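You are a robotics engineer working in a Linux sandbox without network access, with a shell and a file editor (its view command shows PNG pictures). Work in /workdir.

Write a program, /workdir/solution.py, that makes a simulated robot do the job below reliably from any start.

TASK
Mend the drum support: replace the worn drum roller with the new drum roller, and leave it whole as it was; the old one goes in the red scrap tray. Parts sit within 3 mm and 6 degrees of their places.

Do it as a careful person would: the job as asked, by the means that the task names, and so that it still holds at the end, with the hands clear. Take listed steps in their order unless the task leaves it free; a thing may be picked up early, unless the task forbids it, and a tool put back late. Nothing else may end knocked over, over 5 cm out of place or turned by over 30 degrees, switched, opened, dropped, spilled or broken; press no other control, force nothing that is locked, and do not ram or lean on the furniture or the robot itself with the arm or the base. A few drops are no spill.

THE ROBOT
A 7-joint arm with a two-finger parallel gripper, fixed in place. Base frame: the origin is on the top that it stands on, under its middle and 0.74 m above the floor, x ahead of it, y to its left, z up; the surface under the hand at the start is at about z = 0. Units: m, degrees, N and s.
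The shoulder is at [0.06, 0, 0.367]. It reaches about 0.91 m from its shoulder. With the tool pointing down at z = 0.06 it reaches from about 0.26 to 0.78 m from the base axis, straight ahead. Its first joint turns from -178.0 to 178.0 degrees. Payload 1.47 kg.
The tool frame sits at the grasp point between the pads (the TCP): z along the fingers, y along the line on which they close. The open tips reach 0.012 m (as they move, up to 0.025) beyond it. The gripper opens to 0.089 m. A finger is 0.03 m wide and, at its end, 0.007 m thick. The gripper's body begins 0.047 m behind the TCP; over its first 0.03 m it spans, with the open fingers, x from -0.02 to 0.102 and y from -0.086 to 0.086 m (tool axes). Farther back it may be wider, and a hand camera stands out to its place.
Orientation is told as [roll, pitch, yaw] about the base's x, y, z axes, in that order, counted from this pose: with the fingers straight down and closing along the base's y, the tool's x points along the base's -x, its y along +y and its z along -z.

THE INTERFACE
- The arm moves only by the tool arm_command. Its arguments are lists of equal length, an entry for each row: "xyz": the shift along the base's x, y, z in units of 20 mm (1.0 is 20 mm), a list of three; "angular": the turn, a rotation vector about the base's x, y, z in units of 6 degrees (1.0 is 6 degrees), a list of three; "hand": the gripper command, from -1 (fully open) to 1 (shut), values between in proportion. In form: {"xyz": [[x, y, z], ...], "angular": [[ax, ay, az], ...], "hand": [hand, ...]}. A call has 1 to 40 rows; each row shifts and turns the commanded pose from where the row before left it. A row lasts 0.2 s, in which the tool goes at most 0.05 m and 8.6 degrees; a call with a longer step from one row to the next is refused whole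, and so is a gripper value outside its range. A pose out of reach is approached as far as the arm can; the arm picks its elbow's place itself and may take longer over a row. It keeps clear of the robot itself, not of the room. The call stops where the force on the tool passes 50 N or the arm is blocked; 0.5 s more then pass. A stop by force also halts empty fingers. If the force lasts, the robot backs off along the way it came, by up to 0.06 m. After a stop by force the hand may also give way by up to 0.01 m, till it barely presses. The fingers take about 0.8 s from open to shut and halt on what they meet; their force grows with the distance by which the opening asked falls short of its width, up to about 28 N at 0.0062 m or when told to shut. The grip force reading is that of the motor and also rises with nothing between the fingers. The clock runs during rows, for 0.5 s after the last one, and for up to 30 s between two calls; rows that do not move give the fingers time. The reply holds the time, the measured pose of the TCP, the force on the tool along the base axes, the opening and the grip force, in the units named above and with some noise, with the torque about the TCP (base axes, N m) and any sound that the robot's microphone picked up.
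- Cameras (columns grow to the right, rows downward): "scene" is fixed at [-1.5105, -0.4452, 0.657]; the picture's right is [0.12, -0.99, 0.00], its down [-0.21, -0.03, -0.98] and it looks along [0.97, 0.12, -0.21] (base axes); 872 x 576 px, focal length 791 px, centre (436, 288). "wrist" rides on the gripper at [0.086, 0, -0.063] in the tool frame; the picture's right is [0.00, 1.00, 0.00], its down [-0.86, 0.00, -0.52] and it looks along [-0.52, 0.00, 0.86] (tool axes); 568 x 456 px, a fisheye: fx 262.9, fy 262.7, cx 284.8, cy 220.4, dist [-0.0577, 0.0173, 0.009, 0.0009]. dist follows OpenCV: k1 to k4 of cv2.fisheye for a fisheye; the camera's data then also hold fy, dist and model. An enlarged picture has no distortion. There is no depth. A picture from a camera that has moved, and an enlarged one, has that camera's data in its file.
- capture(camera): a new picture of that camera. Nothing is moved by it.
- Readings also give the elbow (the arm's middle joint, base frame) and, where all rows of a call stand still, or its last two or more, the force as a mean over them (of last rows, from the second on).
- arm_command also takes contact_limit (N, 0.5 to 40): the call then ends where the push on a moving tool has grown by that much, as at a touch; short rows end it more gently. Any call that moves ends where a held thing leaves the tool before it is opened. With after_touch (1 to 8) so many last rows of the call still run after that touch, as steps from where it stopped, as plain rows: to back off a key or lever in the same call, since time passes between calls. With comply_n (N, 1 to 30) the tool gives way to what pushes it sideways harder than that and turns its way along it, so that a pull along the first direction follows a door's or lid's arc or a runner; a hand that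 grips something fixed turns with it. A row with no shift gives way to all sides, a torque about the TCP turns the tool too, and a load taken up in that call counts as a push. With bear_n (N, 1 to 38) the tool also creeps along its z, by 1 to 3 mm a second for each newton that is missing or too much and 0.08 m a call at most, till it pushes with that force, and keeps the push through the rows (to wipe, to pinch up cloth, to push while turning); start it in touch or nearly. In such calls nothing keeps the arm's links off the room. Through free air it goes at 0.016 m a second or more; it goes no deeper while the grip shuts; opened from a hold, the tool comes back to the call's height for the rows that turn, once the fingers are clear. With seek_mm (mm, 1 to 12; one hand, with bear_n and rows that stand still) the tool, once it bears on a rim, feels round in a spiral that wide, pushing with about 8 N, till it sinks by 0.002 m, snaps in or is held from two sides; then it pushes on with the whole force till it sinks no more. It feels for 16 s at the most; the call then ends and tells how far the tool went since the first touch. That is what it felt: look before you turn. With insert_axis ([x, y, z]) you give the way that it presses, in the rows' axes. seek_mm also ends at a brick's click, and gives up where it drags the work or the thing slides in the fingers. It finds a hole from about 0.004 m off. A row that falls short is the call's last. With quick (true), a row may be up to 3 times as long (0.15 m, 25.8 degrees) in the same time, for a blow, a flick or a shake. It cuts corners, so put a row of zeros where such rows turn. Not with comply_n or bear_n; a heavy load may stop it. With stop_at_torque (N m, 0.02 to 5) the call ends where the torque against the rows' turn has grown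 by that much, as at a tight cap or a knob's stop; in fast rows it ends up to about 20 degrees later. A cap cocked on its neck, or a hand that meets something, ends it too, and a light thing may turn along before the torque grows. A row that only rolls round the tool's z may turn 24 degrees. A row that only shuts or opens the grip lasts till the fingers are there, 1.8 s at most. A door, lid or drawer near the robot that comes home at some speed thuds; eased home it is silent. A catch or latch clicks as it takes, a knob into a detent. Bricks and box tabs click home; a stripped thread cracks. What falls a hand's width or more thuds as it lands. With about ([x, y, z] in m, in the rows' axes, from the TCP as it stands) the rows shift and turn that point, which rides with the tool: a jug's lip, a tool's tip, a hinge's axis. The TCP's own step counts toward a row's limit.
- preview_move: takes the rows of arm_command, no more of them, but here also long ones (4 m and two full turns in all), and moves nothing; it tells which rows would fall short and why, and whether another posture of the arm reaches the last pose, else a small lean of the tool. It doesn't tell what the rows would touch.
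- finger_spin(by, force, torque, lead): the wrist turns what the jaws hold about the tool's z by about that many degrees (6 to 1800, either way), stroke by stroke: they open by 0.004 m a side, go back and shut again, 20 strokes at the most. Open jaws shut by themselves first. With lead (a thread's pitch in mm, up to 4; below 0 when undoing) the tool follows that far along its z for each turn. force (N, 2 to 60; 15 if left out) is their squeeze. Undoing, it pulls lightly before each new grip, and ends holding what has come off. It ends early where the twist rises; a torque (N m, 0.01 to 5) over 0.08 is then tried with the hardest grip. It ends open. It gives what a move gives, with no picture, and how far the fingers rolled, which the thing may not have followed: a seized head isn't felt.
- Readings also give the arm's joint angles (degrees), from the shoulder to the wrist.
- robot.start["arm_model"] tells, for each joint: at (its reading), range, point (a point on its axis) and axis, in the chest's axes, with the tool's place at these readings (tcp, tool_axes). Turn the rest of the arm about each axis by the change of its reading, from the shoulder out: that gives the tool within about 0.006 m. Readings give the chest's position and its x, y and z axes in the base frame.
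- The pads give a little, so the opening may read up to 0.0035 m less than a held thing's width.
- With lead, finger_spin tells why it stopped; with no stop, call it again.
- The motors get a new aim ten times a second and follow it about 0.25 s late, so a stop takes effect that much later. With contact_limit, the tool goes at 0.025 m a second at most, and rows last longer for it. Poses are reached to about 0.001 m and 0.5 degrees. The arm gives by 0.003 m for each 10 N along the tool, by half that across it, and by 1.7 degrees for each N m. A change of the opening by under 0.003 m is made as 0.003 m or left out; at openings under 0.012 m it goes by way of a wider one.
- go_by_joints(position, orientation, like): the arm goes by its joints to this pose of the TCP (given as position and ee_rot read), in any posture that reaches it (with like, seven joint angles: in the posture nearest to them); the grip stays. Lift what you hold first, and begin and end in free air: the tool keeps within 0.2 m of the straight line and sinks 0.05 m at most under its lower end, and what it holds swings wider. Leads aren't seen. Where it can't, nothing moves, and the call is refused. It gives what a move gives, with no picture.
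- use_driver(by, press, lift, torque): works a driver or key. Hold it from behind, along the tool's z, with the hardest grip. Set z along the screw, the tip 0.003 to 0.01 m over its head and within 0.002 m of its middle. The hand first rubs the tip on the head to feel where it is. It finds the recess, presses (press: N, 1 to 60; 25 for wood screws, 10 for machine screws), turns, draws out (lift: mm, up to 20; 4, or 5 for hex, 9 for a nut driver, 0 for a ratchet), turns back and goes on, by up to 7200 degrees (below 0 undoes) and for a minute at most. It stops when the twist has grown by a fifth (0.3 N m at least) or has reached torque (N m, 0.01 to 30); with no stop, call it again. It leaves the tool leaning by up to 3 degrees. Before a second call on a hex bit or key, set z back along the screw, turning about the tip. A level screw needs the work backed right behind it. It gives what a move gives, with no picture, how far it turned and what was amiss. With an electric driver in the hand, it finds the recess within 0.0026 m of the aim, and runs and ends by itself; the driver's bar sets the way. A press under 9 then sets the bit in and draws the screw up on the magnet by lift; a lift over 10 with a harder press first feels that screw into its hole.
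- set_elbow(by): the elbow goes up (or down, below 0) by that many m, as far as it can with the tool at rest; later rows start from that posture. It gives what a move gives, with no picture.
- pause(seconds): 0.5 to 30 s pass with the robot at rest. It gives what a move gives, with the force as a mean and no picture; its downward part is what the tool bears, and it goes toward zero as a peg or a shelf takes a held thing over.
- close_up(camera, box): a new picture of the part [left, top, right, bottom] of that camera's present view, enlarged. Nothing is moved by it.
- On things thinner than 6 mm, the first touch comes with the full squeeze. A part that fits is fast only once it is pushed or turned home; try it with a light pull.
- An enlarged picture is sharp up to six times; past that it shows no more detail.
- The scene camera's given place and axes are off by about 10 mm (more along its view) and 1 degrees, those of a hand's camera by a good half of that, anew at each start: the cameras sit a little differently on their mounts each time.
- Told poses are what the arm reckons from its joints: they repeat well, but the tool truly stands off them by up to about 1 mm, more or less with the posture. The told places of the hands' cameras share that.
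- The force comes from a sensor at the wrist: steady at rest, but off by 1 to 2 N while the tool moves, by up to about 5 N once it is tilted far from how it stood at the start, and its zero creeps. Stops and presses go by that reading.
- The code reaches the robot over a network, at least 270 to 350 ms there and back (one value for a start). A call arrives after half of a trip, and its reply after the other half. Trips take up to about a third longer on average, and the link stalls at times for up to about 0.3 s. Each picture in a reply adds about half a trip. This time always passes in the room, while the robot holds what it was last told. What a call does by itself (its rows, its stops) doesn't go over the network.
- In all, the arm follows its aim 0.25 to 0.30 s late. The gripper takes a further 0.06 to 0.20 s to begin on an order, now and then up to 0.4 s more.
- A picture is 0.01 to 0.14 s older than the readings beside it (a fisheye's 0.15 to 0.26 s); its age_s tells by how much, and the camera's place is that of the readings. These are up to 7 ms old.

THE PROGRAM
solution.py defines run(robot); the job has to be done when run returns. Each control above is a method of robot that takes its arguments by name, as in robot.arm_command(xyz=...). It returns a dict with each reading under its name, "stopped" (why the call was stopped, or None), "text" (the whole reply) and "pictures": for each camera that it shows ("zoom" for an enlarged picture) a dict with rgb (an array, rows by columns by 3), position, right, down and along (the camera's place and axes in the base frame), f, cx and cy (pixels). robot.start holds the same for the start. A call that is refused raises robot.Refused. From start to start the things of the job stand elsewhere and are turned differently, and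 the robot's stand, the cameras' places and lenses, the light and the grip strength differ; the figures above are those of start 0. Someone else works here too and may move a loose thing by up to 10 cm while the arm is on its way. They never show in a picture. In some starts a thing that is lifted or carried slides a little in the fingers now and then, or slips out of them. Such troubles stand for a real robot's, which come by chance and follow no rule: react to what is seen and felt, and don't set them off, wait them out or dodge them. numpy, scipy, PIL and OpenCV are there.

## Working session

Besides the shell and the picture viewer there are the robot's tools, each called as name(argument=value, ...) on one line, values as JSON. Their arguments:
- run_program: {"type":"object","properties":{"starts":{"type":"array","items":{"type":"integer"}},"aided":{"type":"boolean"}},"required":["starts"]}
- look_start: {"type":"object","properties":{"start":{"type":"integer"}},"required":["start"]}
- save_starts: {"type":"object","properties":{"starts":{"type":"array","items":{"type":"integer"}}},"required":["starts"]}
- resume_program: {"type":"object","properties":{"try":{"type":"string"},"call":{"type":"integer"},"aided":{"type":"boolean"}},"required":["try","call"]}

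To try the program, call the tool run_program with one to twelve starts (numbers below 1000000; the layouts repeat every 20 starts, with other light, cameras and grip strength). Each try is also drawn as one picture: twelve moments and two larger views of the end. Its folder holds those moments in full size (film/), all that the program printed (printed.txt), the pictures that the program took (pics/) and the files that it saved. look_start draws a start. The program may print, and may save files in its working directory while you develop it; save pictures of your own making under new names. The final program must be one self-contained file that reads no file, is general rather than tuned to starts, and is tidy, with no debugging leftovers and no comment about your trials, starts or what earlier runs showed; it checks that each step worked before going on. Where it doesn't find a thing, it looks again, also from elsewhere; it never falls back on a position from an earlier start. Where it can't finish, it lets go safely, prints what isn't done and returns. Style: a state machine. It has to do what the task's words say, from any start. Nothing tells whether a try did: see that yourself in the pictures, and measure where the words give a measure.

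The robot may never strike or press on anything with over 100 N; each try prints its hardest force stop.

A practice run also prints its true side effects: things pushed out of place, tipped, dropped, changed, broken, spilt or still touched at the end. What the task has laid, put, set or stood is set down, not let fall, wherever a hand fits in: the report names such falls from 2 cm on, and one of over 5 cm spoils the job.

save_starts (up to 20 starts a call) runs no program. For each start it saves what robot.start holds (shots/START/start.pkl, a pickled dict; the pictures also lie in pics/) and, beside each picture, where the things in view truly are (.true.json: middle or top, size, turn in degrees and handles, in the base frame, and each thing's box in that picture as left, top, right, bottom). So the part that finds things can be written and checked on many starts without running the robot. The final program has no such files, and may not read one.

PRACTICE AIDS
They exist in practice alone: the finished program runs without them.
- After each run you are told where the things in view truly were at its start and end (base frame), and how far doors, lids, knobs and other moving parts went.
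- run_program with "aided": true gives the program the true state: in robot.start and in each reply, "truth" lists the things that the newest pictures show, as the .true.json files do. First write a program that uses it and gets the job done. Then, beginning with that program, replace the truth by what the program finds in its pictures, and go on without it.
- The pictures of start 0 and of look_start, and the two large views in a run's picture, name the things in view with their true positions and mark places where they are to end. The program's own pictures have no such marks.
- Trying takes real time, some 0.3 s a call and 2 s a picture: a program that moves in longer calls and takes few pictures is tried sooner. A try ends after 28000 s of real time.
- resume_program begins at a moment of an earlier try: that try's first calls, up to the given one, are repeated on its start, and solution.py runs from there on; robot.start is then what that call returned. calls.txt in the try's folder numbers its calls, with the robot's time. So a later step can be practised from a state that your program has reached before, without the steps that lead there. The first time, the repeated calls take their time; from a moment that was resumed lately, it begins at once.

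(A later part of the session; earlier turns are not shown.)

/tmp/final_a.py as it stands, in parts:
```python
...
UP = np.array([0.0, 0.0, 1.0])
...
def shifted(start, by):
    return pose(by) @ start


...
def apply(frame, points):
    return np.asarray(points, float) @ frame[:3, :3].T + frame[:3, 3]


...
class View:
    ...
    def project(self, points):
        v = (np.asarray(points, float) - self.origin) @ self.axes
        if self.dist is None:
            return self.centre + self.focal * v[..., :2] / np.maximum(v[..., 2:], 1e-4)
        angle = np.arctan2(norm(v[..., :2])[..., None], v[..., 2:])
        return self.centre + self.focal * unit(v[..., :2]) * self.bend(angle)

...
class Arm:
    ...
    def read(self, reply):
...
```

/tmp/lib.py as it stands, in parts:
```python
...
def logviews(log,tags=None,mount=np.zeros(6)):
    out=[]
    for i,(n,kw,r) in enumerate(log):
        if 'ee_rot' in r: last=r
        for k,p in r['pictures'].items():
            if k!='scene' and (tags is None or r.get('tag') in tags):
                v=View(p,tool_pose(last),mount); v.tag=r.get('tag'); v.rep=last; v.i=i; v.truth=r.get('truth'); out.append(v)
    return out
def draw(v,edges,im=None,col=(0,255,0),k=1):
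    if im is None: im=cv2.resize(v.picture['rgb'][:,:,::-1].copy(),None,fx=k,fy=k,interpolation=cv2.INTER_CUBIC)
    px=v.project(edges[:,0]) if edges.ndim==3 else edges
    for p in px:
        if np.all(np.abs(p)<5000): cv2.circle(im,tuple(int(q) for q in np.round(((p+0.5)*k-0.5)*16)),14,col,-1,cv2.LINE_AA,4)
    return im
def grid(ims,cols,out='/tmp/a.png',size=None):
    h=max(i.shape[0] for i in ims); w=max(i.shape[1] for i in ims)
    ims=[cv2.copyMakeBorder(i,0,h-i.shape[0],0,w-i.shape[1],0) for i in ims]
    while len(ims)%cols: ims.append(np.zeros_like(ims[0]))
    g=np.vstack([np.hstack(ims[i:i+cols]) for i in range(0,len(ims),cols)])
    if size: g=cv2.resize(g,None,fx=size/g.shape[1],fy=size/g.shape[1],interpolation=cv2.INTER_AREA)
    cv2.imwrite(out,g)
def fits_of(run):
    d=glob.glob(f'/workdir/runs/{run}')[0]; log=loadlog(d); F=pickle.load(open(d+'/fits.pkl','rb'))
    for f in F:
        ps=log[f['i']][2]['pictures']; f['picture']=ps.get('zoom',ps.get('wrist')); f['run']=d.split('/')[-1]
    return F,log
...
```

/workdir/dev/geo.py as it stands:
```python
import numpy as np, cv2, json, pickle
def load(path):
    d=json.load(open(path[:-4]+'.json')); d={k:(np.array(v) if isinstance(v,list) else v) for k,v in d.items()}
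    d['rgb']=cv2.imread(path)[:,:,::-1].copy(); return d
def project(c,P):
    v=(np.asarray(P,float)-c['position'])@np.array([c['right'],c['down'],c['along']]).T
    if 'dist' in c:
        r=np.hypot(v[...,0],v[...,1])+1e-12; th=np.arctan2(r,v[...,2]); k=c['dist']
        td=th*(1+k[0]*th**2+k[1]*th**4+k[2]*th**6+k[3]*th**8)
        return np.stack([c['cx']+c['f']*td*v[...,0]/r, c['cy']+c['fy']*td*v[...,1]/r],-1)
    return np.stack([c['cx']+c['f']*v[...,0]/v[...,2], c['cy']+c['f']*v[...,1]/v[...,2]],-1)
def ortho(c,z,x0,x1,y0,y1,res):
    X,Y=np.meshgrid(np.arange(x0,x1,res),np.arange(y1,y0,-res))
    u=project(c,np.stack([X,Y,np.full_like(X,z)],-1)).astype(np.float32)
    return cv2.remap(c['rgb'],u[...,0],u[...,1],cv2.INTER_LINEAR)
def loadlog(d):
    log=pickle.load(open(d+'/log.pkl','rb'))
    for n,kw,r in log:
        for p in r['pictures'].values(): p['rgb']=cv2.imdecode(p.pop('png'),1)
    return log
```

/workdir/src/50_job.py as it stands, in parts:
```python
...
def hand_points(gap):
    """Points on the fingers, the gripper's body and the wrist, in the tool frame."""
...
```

run_program(starts=[58,68,69,70,71,72,73,74,75,76,77,78])

```text
start 58: the program ran to its end; ended at 395 s after 236 calls; force stops 0; side effects: none; picture: runs/027_start58/film.png
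truly, at the start (base frame, m): support bracket middle [0.462, -0.275, 0.037], turned 176.0 degrees; new drum roller middle [0.785, -0.233, 0.016], turned -179.0 degrees; idler pulley middle [0.387, -0.27, 0.028], turned 176.0 degrees; keeper bar middle [0.462, -0.275, 0.057], turned 176.0 degrees; axle spacer middle [0.537, -0.28, 0.046], turned 176.0 degrees; axle spacer middle [0.387, -0.27, 0.046], turned 176.0 degrees; axle cap middle [0.537, -0.28, 0.073], turned 176.0 degrees; axle cap middle [0.387, -0.27, 0.073], turned 176.0 degrees; worn drum roller middle [0.537, -0.28, 0.028], turned 176.0 degrees; red scrap tray top [0.148, -0.266, 0.004], turned 167.0 degrees
truly, at the end (base frame, m): support bracket middle [0.462, -0.275, 0.037], turned 176.0 degrees; new drum roller middle [0.537, -0.28, 0.028], turned -165.0 degrees; idler pulley middle [0.387, -0.269, 0.028], turned 176.0 degrees; keeper bar middle [0.462, -0.274, 0.057], turned 176.0 degrees; axle spacer middle [0.537, -0.279, 0.046], turned 175.0 degrees; axle cap middle [0.537, -0.28, 0.073], turned 175.0 degrees; axle cap middle [0.387, -0.269, 0.073], turned 176.0 degrees; worn drum roller middle [0.15, -0.268, 0.016], turned 109.0 degrees; red scrap tray top [0.148, -0.266, 0.004], turned 167.0 degrees; spares tray middle [0.736, -0.294, 0.007], turned -179.0 degrees; drum support leaflet middle [0.484, -0.556, 0.133], turned -175.0 degrees
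The roller is replaced.

start 68: the program ran to its end; ended at 392 s after 232 calls; force stops 0; side effects: none; picture: runs/027_start68/film.png
truly, at the start (base frame, m): support bracket middle [0.481, 0.221, 0.037], turned -3.0 degrees; new drum roller middle [0.101, 0.24, 0.016], turned 6.0 degrees; idler pulley middle [0.556, 0.218, 0.028], turned -3.0 degrees; keeper bar middle [0.481, 0.221, 0.057], turned -3.0 degrees; axle spacer middle [0.406, 0.225, 0.046], turned -3.0 degrees; axle spacer middle [0.556, 0.218, 0.046], turned -3.0 degrees; axle cap middle [0.406, 0.225, 0.073], turned -3.0 degrees; axle cap middle [0.556, 0.218, 0.073], turned -3.0 degrees; worn drum roller middle [0.406, 0.225, 0.028], turned -3.0 degrees; red scrap tray top [0.703, 0.266, 0.004], turned -4.0 degrees
truly, at the end (base frame, m): support bracket middle [0.48, 0.219, 0.037], turned -3.0 degrees; new drum roller middle [0.405, 0.224, 0.028], turned -76.0 degrees; idler pulley middle [0.555, 0.215, 0.028], turned -3.0 degrees; keeper bar middle [0.481, 0.219, 0.057], turned -4.0 degrees; axle cap middle [0.405, 0.223, 0.073], turned -3.0 degrees; axle cap middle [0.555, 0.215, 0.073], turned -3.0 degrees; worn drum roller middle [0.69, 0.26, 0.016], turned 17.0 degrees; red scrap tray top [0.703, 0.266, 0.004], turned -4.0 degrees; spares tray middle [0.144, 0.306, 0.007], turned 6.0 degrees; drum support leaflet middle [0.421, 0.571, 0.133], turned -4.0 degrees; scrap tray middle [0.703, 0.266, 0.015], turned -4.0 degrees
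truly, parts that move: brown mailing carton back bottom flap turns from 90 (shut) to 0 (open) degrees: 0 at the start, 0 to 0 on the way, 0 at the end
The roller is replaced.

start 69: the program ran to its end; ended at 394 s after 232 calls; force stops 0; side effects: none; picture: runs/027_start69/film.png
truly, at the start (base frame, m): support bracket middle [0.354, 0.224, 0.037], turned -3.0 degrees; idler pulley middle [0.429, 0.221, 0.028], turned -3.0 degrees; keeper bar middle [0.354, 0.224, 0.057], turned -3.0 degrees; axle spacer middle [0.279, 0.227, 0.046], turned -3.0 degrees; axle spacer middle [0.429, 0.221, 0.046], turned -3.0 degrees; axle cap middle [0.279, 0.227, 0.073], turned -3.0 degrees; axle cap middle [0.429, 0.221, 0.073], turned -3.0 degrees; worn drum roller middle [0.279, 0.227, 0.028], turned -3.0 degrees; red scrap tray top [0.634, 0.251, 0.004], turned -7.0 degrees
truly, at the end (base frame, m): support bracket middle [0.353, 0.223, 0.037], turned -3.0 degrees; new drum roller middle [0.278, 0.227, 0.028], turned -97.0 degrees; idler pulley middle [0.428, 0.219, 0.028], turned -3.0 degrees; keeper bar middle [0.354, 0.224, 0.057], turned -3.0 degrees; axle cap middle [0.278, 0.227, 0.073], turned -3.0 degrees; axle cap middle [0.428, 0.219, 0.073], turned -3.0 degrees; spares tray middle [0.057, 0.308, 0.007], turned 6.0 degrees; drum support leaflet middle [0.333, 0.554, 0.133], turned 0.0 degrees; scrap tray middle [0.634, 0.251, 0.015], turned -7.0 degrees
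truly, parts that move: brown mailing carton left top flap turns from 90 (shut) to 0 (open) degrees: 0 at the start, 0 to 0 on the way, 0 at the end
The roller is replaced.

start 70: the program ran to its end; ended at 404 s after 238 calls; force stops 0; side effects: none; picture: runs/027_start70/film.png
truly, at the start (base frame, m): support bracket middle [0.38, 0.278, 0.037], turned -142.0 degrees; new drum roller middle [0.655, 0.534, 0.016], turned -128.0 degrees; idler pulley middle [0.321, 0.232, 0.028], turned -142.0 degrees; keeper bar middle [0.38, 0.278, 0.057], turned -142.0 degrees; axle spacer middle [0.44, 0.324, 0.046], turned -142.0 degrees; axle spacer middle [0.321, 0.232, 0.046], turned -142.0 degrees; axle cap middle [0.44, 0.324, 0.073], turned -142.0 degrees; axle cap middle [0.321, 0.232, 0.073], turned -142.0 degrees; worn drum roller middle [0.44, 0.324, 0.028], turned -142.0 degrees; red scrap tray top [0.225, 0.081, 0.004], turned -105.0 degrees; drum support leaflet middle [0.681, 0.102, 0.133], turned -136.0 degrees; scrap tray middle [0.225, 0.081, 0.015], turned -105.0 degrees
truly, at the end (base frame, m): support bracket middle [0.38, 0.278, 0.037], turned -142.0 degrees; new drum roller middle [0.439, 0.324, 0.028], turned -132.0 degrees; idler pulley middle [0.321, 0.232, 0.028], turned -142.0 degrees; keeper bar middle [0.38, 0.278, 0.057], turned -143.0 degrees; axle spacer middle [0.439, 0.325, 0.046], turned -147.0 degrees; axle cap middle [0.439, 0.324, 0.073], turned -143.0 degrees; axle cap middle [0.321, 0.232, 0.073], turned -143.0 degrees; worn drum roller middle [0.244, 0.087, 0.016], turned -156.0 degrees; drum support leaflet middle [0.681, 0.102, 0.133], turned -136.0 degrees; spares tray middle [0.672,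 0.458, 0.007], turned -128.0 degrees; scrap tray middle [0.225, 0.081, 0.015], turned -105.0 degrees
truly, parts that move: brown mailing carton front bottom flap turns from 90 (shut) to 0 (open) degrees: 0 at the start, 0 to 0 on the way, 0 at the end; brown mailing carton left bottom flap turns from 90 (shut) to 0 (open) degrees: 0 at the start, 0 to 0 on the way, 0 at the end; brown mailing carton left wall turns from 90 (shut) to 0 (open) degrees: 2 at the start, 2 to 2 on the way, 2 at the end; brown mailing carton front top flap turns from 90 (shut) to 0 (open) degrees: 0 at the start, 0 to 0 on the way, 0 at the end; brown mailing carton left top flap turns from 90 (shut) to 0 (open) degrees: 0 at the start, 0 to 0 on the way, 0 at the end
The roller is replaced.

start 71: the program ran to its end; ended at 384 s after 249 calls; force stops 0; side effects: none; picture: runs/027_start71/film.png
truly, at the start (base frame, m): support bracket middle [0.508, -0.042, 0.037], turned 151.0 degrees; new drum roller middle [0.841, -0.036, 0.016], turned -178.0 degrees; idler pulley middle [0.443, -0.006, 0.028], turned 151.0 degrees; keeper bar middle [0.508, -0.042, 0.057], turned 151.0 degrees; axle cap middle [0.574, -0.079, 0.073], turned 151.0 degrees; axle cap middle [0.443, -0.006, 0.073], turned 151.0 degrees; worn drum roller middle [0.574, -0.079, 0.028], turned 151.0 degrees; red scrap tray top [0.269, -0.051, 0.004], turned 178.0 degrees; scrap tray middle [0.269, -0.051, 0.015], turned 178.0 degrees; drum support leaflet middle [0.539, -0.367, 0.133], turned -178.0 degrees; spares tray middle [0.793, -0.097, 0.007], turned -178.0 degrees
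truly, at the end (base frame, m): support bracket middle [0.507, -0.044, 0.037], turned 150.0 degrees; new drum roller middle [0.571, -0.08, 0.028], turned 154.0 degrees; idler pulley middle [0.442, -0.006, 0.028], turned 150.0 degrees; keeper bar middle [0.506, -0.043, 0.057], turned 150.0 degrees; axle cap middle [0.572, -0.081, 0.073], turned 151.0 degrees; axle cap middle [0.442, -0.006, 0.073], turned 149.0 degrees; worn drum roller middle [0.292, -0.056, 0.016], turned 165.0 degrees; red scrap tray top [0.269, -0.051, 0.004], turned 178.0 degrees; drum support leaflet middle [0.539, -0.367, 0.133], turned -178.0 degrees; spares tray middle [0.793, -0.098, 0.007], turned -179.0 degrees; scrap tray middle [0.269, -0.051, 0.015], turned 178.0 degrees
The roller is replaced.

start 72: the program ran to its end; ended at 395 s after 245 calls; force stops 0; side effects: none; picture: runs/027_start72/film.png
truly, at the start (base frame, m): support bracket middle [0.403, -0.14, 0.037], turned 155.0 degrees; new drum roller middle [0.751, -0.13, 0.016], turned -169.0 degrees; idler pulley middle [0.335, -0.108, 0.028], turned 155.0 degrees; keeper bar middle [0.403, -0.14, 0.057], turned 155.0 degrees; axle spacer middle [0.335, -0.108, 0.046], turned 155.0 degrees; axle cap middle [0.471, -0.172, 0.073], turned 155.0 degrees; axle cap middle [0.335, -0.108, 0.073], turned 155.0 degrees; worn drum roller middle [0.471, -0.172, 0.028], turned 155.0 degrees; red scrap tray top [0.169, -0.172, 0.004], turned 171.0 degrees; drum support leaflet middle [0.405, -0.469, 0.133], turned 178.0 degrees; scrap tray middle [0.169, -0.172, 0.015], turned 171.0 degrees
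truly, at the end (base frame, m): support bracket middle [0.403, -0.14, 0.037], turned 155.0 degrees; new drum roller middle [0.471, -0.172, 0.028], turned 177.0 degrees; idler pulley middle [0.335, -0.108, 0.028], turned 155.0 degrees; keeper bar middle [0.403, -0.14, 0.057], turned 154.0 degrees; axle cap middle [0.47, -0.172, 0.073], turned 153.0 degrees; axle cap middle [0.335, -0.108, 0.073], turned 154.0 degrees; worn drum roller middle [0.178, -0.192, 0.016], turned 122.0 degrees; red scrap tray top [0.169, -0.172, 0.004], turned 171.0 degrees; drum support leaflet middle [0.405, -0.469, 0.133], turned 178.0 degrees; spares tray middle [0.714, -0.199, 0.007], turned -169.0 degrees; scrap tray middle [0.169, -0.172, 0.015], turned 171.0 degrees
spacer, park: it did not come to rest where it should
The roller is replaced.

start 73: the program ran to its end; ended at 420 s after 265 calls; force stops 0; side effects: none; picture: runs/027_start73/film.png
truly, at the start (base frame, m): support bracket middle [0.376, 0.233, 0.037], turned 6.0 degrees; new drum roller middle [0.01, 0.235, 0.016], turned 0.0 degrees; idler pulley middle [0.45, 0.241, 0.028], turned 6.0 degrees; keeper bar middle [0.376, 0.233, 0.057], turned 6.0 degrees; axle cap middle [0.301, 0.225, 0.073], turned 6.0 degrees; axle cap middle [0.45, 0.241, 0.073], turned 6.0 degrees; worn drum roller middle [0.301, 0.225, 0.028], turned 6.0 degrees; red scrap tray top [0.651, 0.264, 0.004], turned -5.0 degrees
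truly, at the end (base frame, m): support bracket middle [0.376, 0.232, 0.037], turned 6.0 degrees; new drum roller middle [0.301, 0.225, 0.028], turned -84.0 degrees; idler pulley middle [0.45, 0.24, 0.028], turned 6.0 degrees; keeper bar middle [0.375, 0.233, 0.057], turned 6.0 degrees; axle cap middle [0.301, 0.224, 0.073], turned 6.0 degrees; axle cap middle [0.45, 0.24, 0.073], turned 6.0 degrees; spares tray middle [0.06, 0.295, 0.007], turned 0.0 degrees; drum support leaflet middle [0.29, 0.554, 0.133], turned -3.0 degrees; scrap tray middle [0.652, 0.264, 0.015], turned -5.0 degrees
keeper bar, lift: it slipped out of the fingers
The roller is replaced.

start 74: the program ran to its end; ended at 407 s after 255 calls; force stops 0; side effects: none; picture: runs/027_start74/film.png
truly, at the start (base frame, m): support bracket middle [0.45, -0.141, 0.037], turned 155.0 degrees; new drum roller middle [0.785, -0.134, 0.016], turned 178.0 degrees; idler pulley middle [0.382, -0.11, 0.028], turned 155.0 degrees; keeper bar middle [0.45, -0.141, 0.057], turned 155.0 degrees; axle cap middle [0.518, -0.172, 0.073], turned 155.0 degrees; axle cap middle [0.382, -0.11, 0.073], turned 155.0 degrees; worn drum roller middle [0.518, -0.172, 0.028], turned 155.0 degrees; red scrap tray top [0.199, -0.147, 0.004], turned 172.0 degrees; drum support leaflet middle [0.495, -0.451, 0.133], turned 176.0 degrees; scrap tray middle [0.199, -0.147, 0.015], turned 172.0 degrees; spares tray middle [0.733, -0.192, 0.007], turned 178.0 degrees
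truly, at the end (base frame, m): support bracket middle [0.45, -0.141, 0.037], turned 155.0 degrees; new drum roller middle [0.519, -0.172, 0.028], turned 164.0 degrees; idler pulley middle [0.382, -0.11, 0.028], turned 155.0 degrees; keeper bar middle [0.45, -0.142, 0.057], turned 155.0 degrees; axle cap middle [0.518, -0.172, 0.073], turned 155.0 degrees; axle cap middle [0.382, -0.11, 0.073], turned 156.0 degrees; worn drum roller middle [0.213, -0.162, 0.016], turned 134.0 degrees; red scrap tray top [0.199, -0.147, 0.004], turned 172.0 degrees; drum support leaflet middle [0.495, -0.451, 0.133], turned 176.0 degrees; spares tray middle [0.733, -0.193, 0.007], turned 178.0 degrees; scrap tray middle [0.199, -0.147, 0.015], turned 172.0 degrees
new roller, locate: it is not where it was expected
The roller is replaced.

start 75: the program ran to its end; ended at 374 s after 232 calls; force stops 0; side effects: none; picture: runs/027_start75/film.png
truly, at the start (base frame, m): support bracket middle [0.436, 0.268, 0.037], turned -6.0 degrees; new drum roller middle [0.117, 0.24, 0.016], turned 17.0 degrees; idler pulley middle [0.51, 0.259, 0.028], turned -6.0 degrees; keeper bar middle [0.436, 0.268, 0.057], turned -6.0 degrees; axle cap middle [0.361, 0.276, 0.073], turned -6.0 degrees; axle cap middle [0.51, 0.259, 0.073], turned -6.0 degrees; worn drum roller middle [0.361, 0.276, 0.028], turned -6.0 degrees; red scrap tray top [0.714, 0.251, 0.004], turned 3.0 degrees; spares tray middle [0.147, 0.312, 0.007], turned 17.0 degrees; drum support leaflet middle [0.444, 0.581, 0.133], turned 0.0 degrees
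truly, at the end (base frame, m): support bracket middle [0.436, 0.267, 0.037], turned -7.0 degrees; new drum roller middle [0.362, 0.276, 0.028], turned -66.0 degrees; idler pulley middle [0.51, 0.258, 0.028], turned -7.0 degrees; keeper bar middle [0.436, 0.267, 0.057], turned -7.0 degrees; axle cap middle [0.361, 0.276, 0.073], turned -8.0 degrees; axle cap middle [0.51, 0.258, 0.073], turned -6.0 degrees; worn drum roller middle [0.695, 0.243, 0.016], turned 17.0 degrees; red scrap tray top [0.714, 0.251, 0.004], turned 3.0 degrees; spares tray middle [0.147, 0.312, 0.007], turned 17.0 degrees; drum support leaflet middle [0.444, 0.581, 0.133], turned 0.0 degrees; scrap tray middle [0.714, 0.251, 0.015], turned 3.0 degrees
truly, parts that move: brown mailing carton right bottom flap turns from 90 (shut) to 0 (open) degrees: -0 at the start, -0 to -0 on the way, -0 at the end; brown mailing carton back bottom flap turns from 90 (shut) to 0 (open) degrees: 0 at the start, 0 to 0 on the way, 0 at the end; brown mailing carton front bottom flap turns from 90 (shut) to 0 (open) degrees: 0 at the start, 0 to 0 on the way, 0 at the end; brown mailing carton left bottom flap turns from 90 (shut) to 0 (open) degrees: 0 at the start, 0 to 0 on the way, 0 at the end
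The roller is replaced.

start 76: the program ran to its end; ended at 390 s after 235 calls; force stops 0; side effects: none; picture: runs/027_start76/film.png
truly, at the start (base frame, m): support bracket middle [0.525, -0.196, 0.037], turned 156.0 degrees; new drum roller middle [0.84, -0.185, 0.016], turned -180.0 degrees; idler pulley middle [0.457, -0.166, 0.028], turned 156.0 degrees; keeper bar middle [0.525, -0.196, 0.057], turned 156.0 degrees; axle cap middle [0.594, -0.227, 0.073], turned 156.0 degrees; axle cap middle [0.457, -0.166, 0.073], turned 156.0 degrees; worn drum roller middle [0.594, -0.227, 0.028], turned 156.0 degrees; red scrap tray top [0.234, -0.196, 0.004], turned -143.0 degrees; scrap tray middle [0.234, -0.196, 0.015], turned -143.0 degrees
truly, at the end (base frame, m): support bracket middle [0.525, -0.196, 0.037], turned 156.0 degrees; new drum roller middle [0.594, -0.227, 0.028], turned 169.0 degrees; idler pulley middle [0.457, -0.166, 0.028], turned 156.0 degrees; keeper bar middle [0.526, -0.196, 0.057], turned 156.0 degrees; axle cap middle [0.593, -0.227, 0.073], turned 155.0 degrees; axle cap middle [0.456, -0.166, 0.073], turned 156.0 degrees; worn drum roller middle [0.232, -0.198, 0.016], turned 125.0 degrees; red scrap tray top [0.234, -0.196, 0.004], turned -143.0 degrees; spares tray middle [0.79, -0.245, 0.007], turned -180.0 degrees; drum support leaflet middle [0.499, -0.511, 0.133], turned 176.0 degrees; scrap tray middle [0.234, -0.196, 0.015], turned -143.0 degrees
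The roller is replaced.

start 77: the program ran to its end; ended at 388 s after 233 calls; force stops 0; side effects: none; picture: runs/027_start77/film.png
truly, at the start (base frame, m): support bracket middle [0.489, -0.096, 0.037], turned -176.0 degrees; new drum roller middle [0.84, -0.085, 0.016], turned -180.0 degrees; idler pulley middle [0.414, -0.102, 0.028], turned -176.0 degrees; keeper bar middle [0.489, -0.096, 0.057], turned -176.0 degrees; axle cap middle [0.564, -0.091, 0.073], turned -176.0 degrees; axle cap middle [0.414, -0.102, 0.073], turned -176.0 degrees; worn drum roller middle [0.564, -0.091, 0.028], turned -176.0 degrees; red scrap tray top [0.245, -0.119, 0.004], turned 178.0 degrees; scrap tray middle [0.245, -0.119, 0.015], turned 178.0 degrees; drum support leaflet middle [0.556, -0.404, 0.133], turned -173.0 degrees
truly, at the end (base frame, m): support bracket middle [0.488, -0.096, 0.037], turned -176.0 degrees; new drum roller middle [0.563, -0.09, 0.028], turned -169.0 degrees; idler pulley middle [0.414, -0.101, 0.028], turned -176.0 degrees; keeper bar middle [0.489, -0.095, 0.057], turned -175.0 degrees; axle cap middle [0.563, -0.09, 0.073], turned -176.0 degrees; axle cap middle [0.413, -0.101, 0.073], turned -176.0 degrees; worn drum roller middle [0.262, -0.13, 0.016], turned 148.0 degrees; red scrap tray top [0.244, -0.119, 0.004], turned 178.0 degrees; spares tray middle [0.79, -0.144, 0.007], turned -180.0 degrees; drum support leaflet middle [0.556, -0.404, 0.133], turned -173.0 degrees; scrap tray middle [0.244, -0.119, 0.015], turned 178.0 degrees
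The roller is replaced.

start 78: the program ran to its end; ended at 435 s after 253 calls; force stops 0; side effects: none; picture: runs/027_start78/film.png
truly, at the start (base frame, m): support bracket middle [0.462, -0.275, 0.037], turned 176.0 degrees; new drum roller middle [0.785, -0.233, 0.016], turned -179.0 degrees; idler pulley middle [0.387, -0.27, 0.028], turned 176.0 degrees; keeper bar middle [0.462, -0.275, 0.057], turned 176.0 degrees; axle spacer middle [0.537, -0.28, 0.046], turned 176.0 degrees; axle spacer middle [0.387, -0.27, 0.046], turned 176.0 degrees; axle cap middle [0.537, -0.28, 0.073], turned 176.0 degrees; axle cap middle [0.387, -0.27, 0.073], turned 176.0 degrees; worn drum roller middle [0.537, -0.28, 0.028], turned 176.0 degrees; red scrap tray top [0.148, -0.266, 0.004], turned 167.0 degrees
truly, at the end (base frame, m): support bracket middle [0.461, -0.273, 0.037], turned 177.0 degrees; new drum roller middle [0.536, -0.277, 0.028], turned -169.0 degrees; idler pulley middle [0.386, -0.269, 0.028], turned 174.0 degrees; keeper bar middle [0.461, -0.273, 0.057], turned 177.0 degrees; axle cap middle [0.536, -0.277, 0.073], turned -180.0 degrees; axle cap middle [0.386, -0.269, 0.073], turned 177.0 degrees; worn drum roller middle [0.15, -0.263, 0.016], turned 60.0 degrees; red scrap tray top [0.148, -0.266, 0.004], turned 167.0 degrees; spares tray middle [0.736, -0.295, 0.007], turned -179.0 degrees; drum support leaflet middle [0.484, -0.556, 0.133], turned -175.0 degrees
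worn roller, scrap: it slipped out of the fingers
The roller is replaced.
```

```bash
cd /workdir && grep -B3 -A1 'spacer, park' runs/027_start72/notes.txt | cut -c1-120; cat > /tmp/v.py <<'E'
exec(open('/tmp/lib.py').read())
F,log=fits_of('027_start72'); m=F[-1]['mount']
V=logviews(log,mount=m); w=[v for v in V if v.dist is not None and v.i>0]
g=[f for f in F if f['shape']=='SPACER' and f['by'][0]=='gauge' or f['shape']=='SPACER' and f['by'][1]=='gauge'][0]
t=shifted(g['tool'],-0.019*UP); print(np.round(t[:3,3],3))
ims=[]
for v in (w[0],w[-1]):
    pts=apply(t,hand_points(0.024)); im=draw(v,v.project(pts[:24]),k=2); ims.append(cv2.resize(im,None,fx=0.62,fy=0.62))
for s in (69,73):
    im=cv2.imread(sorted(glob.glob(f'/workdir/runs/027_start{s}/film/*.png'))[-1]); ims.append(cv2.resize(im,(704,int(704*im.shape[0]/im.shape[1]))))
grid(ims,2)
E
python /tmp/v.py
```

```text
77 tug spacer [-0.1, 0.1, 0.3] 2
81 gauge spacer [0.8, 0.0, 0.1] [-0.1, 0.3, -0.0] 0.881 0.881 0.879
82 down spacer 0.01097 True
82 !! spacer, park: it did not come to rest where it should
86 gauge spacer [0.1, -0.1, 0.1] [0.3, -0.0, -0.0] 0.899 0.899 0.8985
[ 0.575 -0.086  0.04 ]
```

View /tmp/a.png

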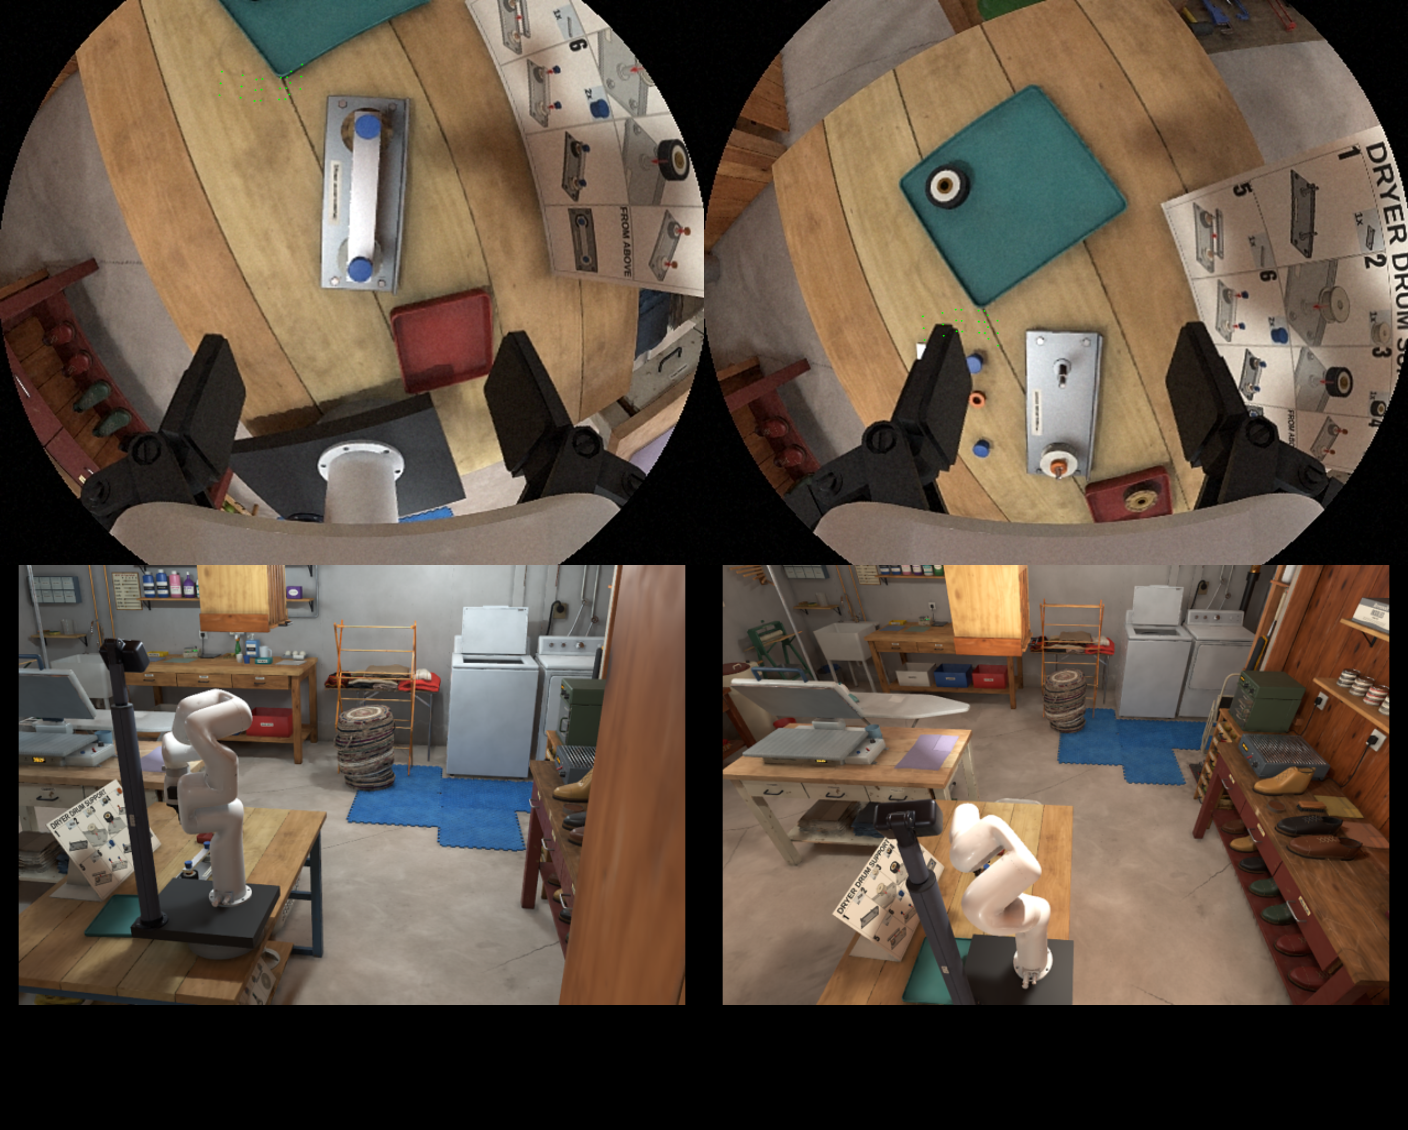

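```bash
cd /workdir; ls; grep -n "def free_spots" -A60 src/*.py | head -100; grep 'check worn' runs/027_start{69,73}/notes.txt
```

```text
__pycache__
dev
pics
runs
shots
solution.py
src
src_v1
start0
src/50_job.py:306:    def free_spots(self):
src/50_job.py-307-        """Bare places within easy reach on the bench in front of the support, with room for the fingers."""
src/50_job.py-308-        support, shape = self.support(), self.part.shape
src/50_job.py-309-
src/50_job.py-310-        def tint(points):
src/50_job.py-311-            colours = self.bench.colours(self.bench.project(points)) + 4
src/50_job.py-312-            return np.log(colours[:, [0, 2]] / colours[:, 1:2])
src/50_job.py-313-
src/50_job.py-314-        bare = np.median(tint(apply(support, oblong(0.14, 0.08, 0)[:, 0])), 0)
src/50_job.py-315-        area = poses_around(pose(), spread(shape.length / 2 + 0.016, 0.008), spread(shape.width / 2 + 0.032, 0.008))
src/50_job.py-316-        spots = poses_around(support, spread(0.2, 0.015), np.arange(-0.12, -0.3, -0.015))
src/50_job.py-317-        for spot in sorted(spots, key=lambda spot: apart(spot, self.seat_of(self.part))):
src/50_job.py-318-            points = apply(spot, area[:, :3, 3])
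src/50_job.py-319-            if (all(0.22 < polar(point)[1] < 0.75 for point in points[::5]) and 0.28 < polar(spot[:3, 3])[1] < 0.68
src/50_job.py-320-                    and all(norm(points - point).min() > 0.016 for point in self.taken)
src/50_job.py-321-                    and self.clearance(points) > 0.003 and np.mean(norm(tint(points) - bare) < 0.3) > 0.9):
src/50_job.py-322-                yield upright(spot[:3, 3], self.yaw)
src/50_job.py-323-        raise Setback("there is no free place on the bench")
src/50_job.py-324-
src/50_job.py-325-    # ------------------------------------------------------------ handling
src/50_job.py-326-
src/50_job.py-327-    def lowest(self, tool):
src/50_job.py-328-        """Height of the lowest point of the hand and of what it holds."""
src/50_job.py-329-        points = hand_points(self.arm.gap)
src/50_job.py-330-        if self.held is not None:
src/50_job.py-331-            points = np.concatenate([points, apply(self.held, self.part.shape.hull)])
src/50_job.py-332-        return apply(tool, points)[:, 2].min()
src/50_job.py-333-
src/50_job.py-334-    def raised(self, tool, z):
src/50_job.py-335-        """This tool pose, lifted until nothing hangs lower than z."""
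src/50_job.py-336-        return shifted(tool, max(0.0, z - self.lowest(tool)) * UP)
src/50_job.py-337-
src/50_job.py-338-    def overhead(self, tool):
src/50_job.py-339-        """The pose at crossing height over this one; farther out where the robot's stand is in the way."""
src/50_job.py-340-        over = self.raised(tool, CLEAR)
src/50_job.py-341-        azimuth, radius = polar(over[:3, 3])
src/50_job.py-342-        if radius < 0.28 and self.lowest(tool) < CLEAR - 0.01 and not self.over_support(tool):
src/50_job.py-343-            over[:3, 3] = from_polar(azimuth, 0.28, over[2, 3])
src/50_job.py-344-        return over
src/50_job.py-345-
src/50_job.py-346-    def leave(self, z=0.0):
src/50_job.py-347-        """Goes up to where the hand may cross the support, and on to this height."""
src/50_job.py-348-        over = self.overhead(self.arm.aim)
src/50_job.py-349-        if apart(over, self.arm.aim) > 0.003:
src/50_job.py-350-            self.arm.rise(self.raised(self.arm.aim, 0.02 if self.held is not None else 0.035)[2, 3])
src/50_job.py-351-            self.arm.go(over)
src/50_job.py-352-        self.arm.rise(max(over[2, 3], z))
src/50_job.py-353-
src/50_job.py-354-    def travel(self, target):
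src/50_job.py-355-        """Goes up, across and down to a pose, and comes to rest there. From a lookout it feels its way down."""
src/50_job.py-356-        self.leave()
src/50_job.py-357-        over = self.overhead(target)
src/50_job.py-358-        if self.arm.aim[2, 3] > LOOKOUT - 0.05:
src/50_job.py-359-            self.arm.go(at_height(over, self.arm.aim[2, 3]))
src/50_job.py-360-            self.arm.go(over, contact_limit=10)
src/50_job.py-361-        elif apart(over, self.arm.aim) > 0.003 and over[2, 3] > target[2, 3] + 0.003:
src/50_job.py-362-            self.arm.go(over)
src/50_job.py-363-        self.arm.go(target, still=2)
src/50_job.py-364-
src/50_job.py-365-    def holding_at(self, place):
src/50_job.py-366-        """The tool pose that brings the held part to this place."""
runs/027_start69/notes.txt:110 check worn roller [-0.2, 0.1, -0.3] [-0.0, -0.0, 0.0] 0.8908
runs/027_start73/notes.txt:110 check worn roller [-0.2, -0.1, 0.0] [0.0, -0.0, 0.0] 0.8831
```

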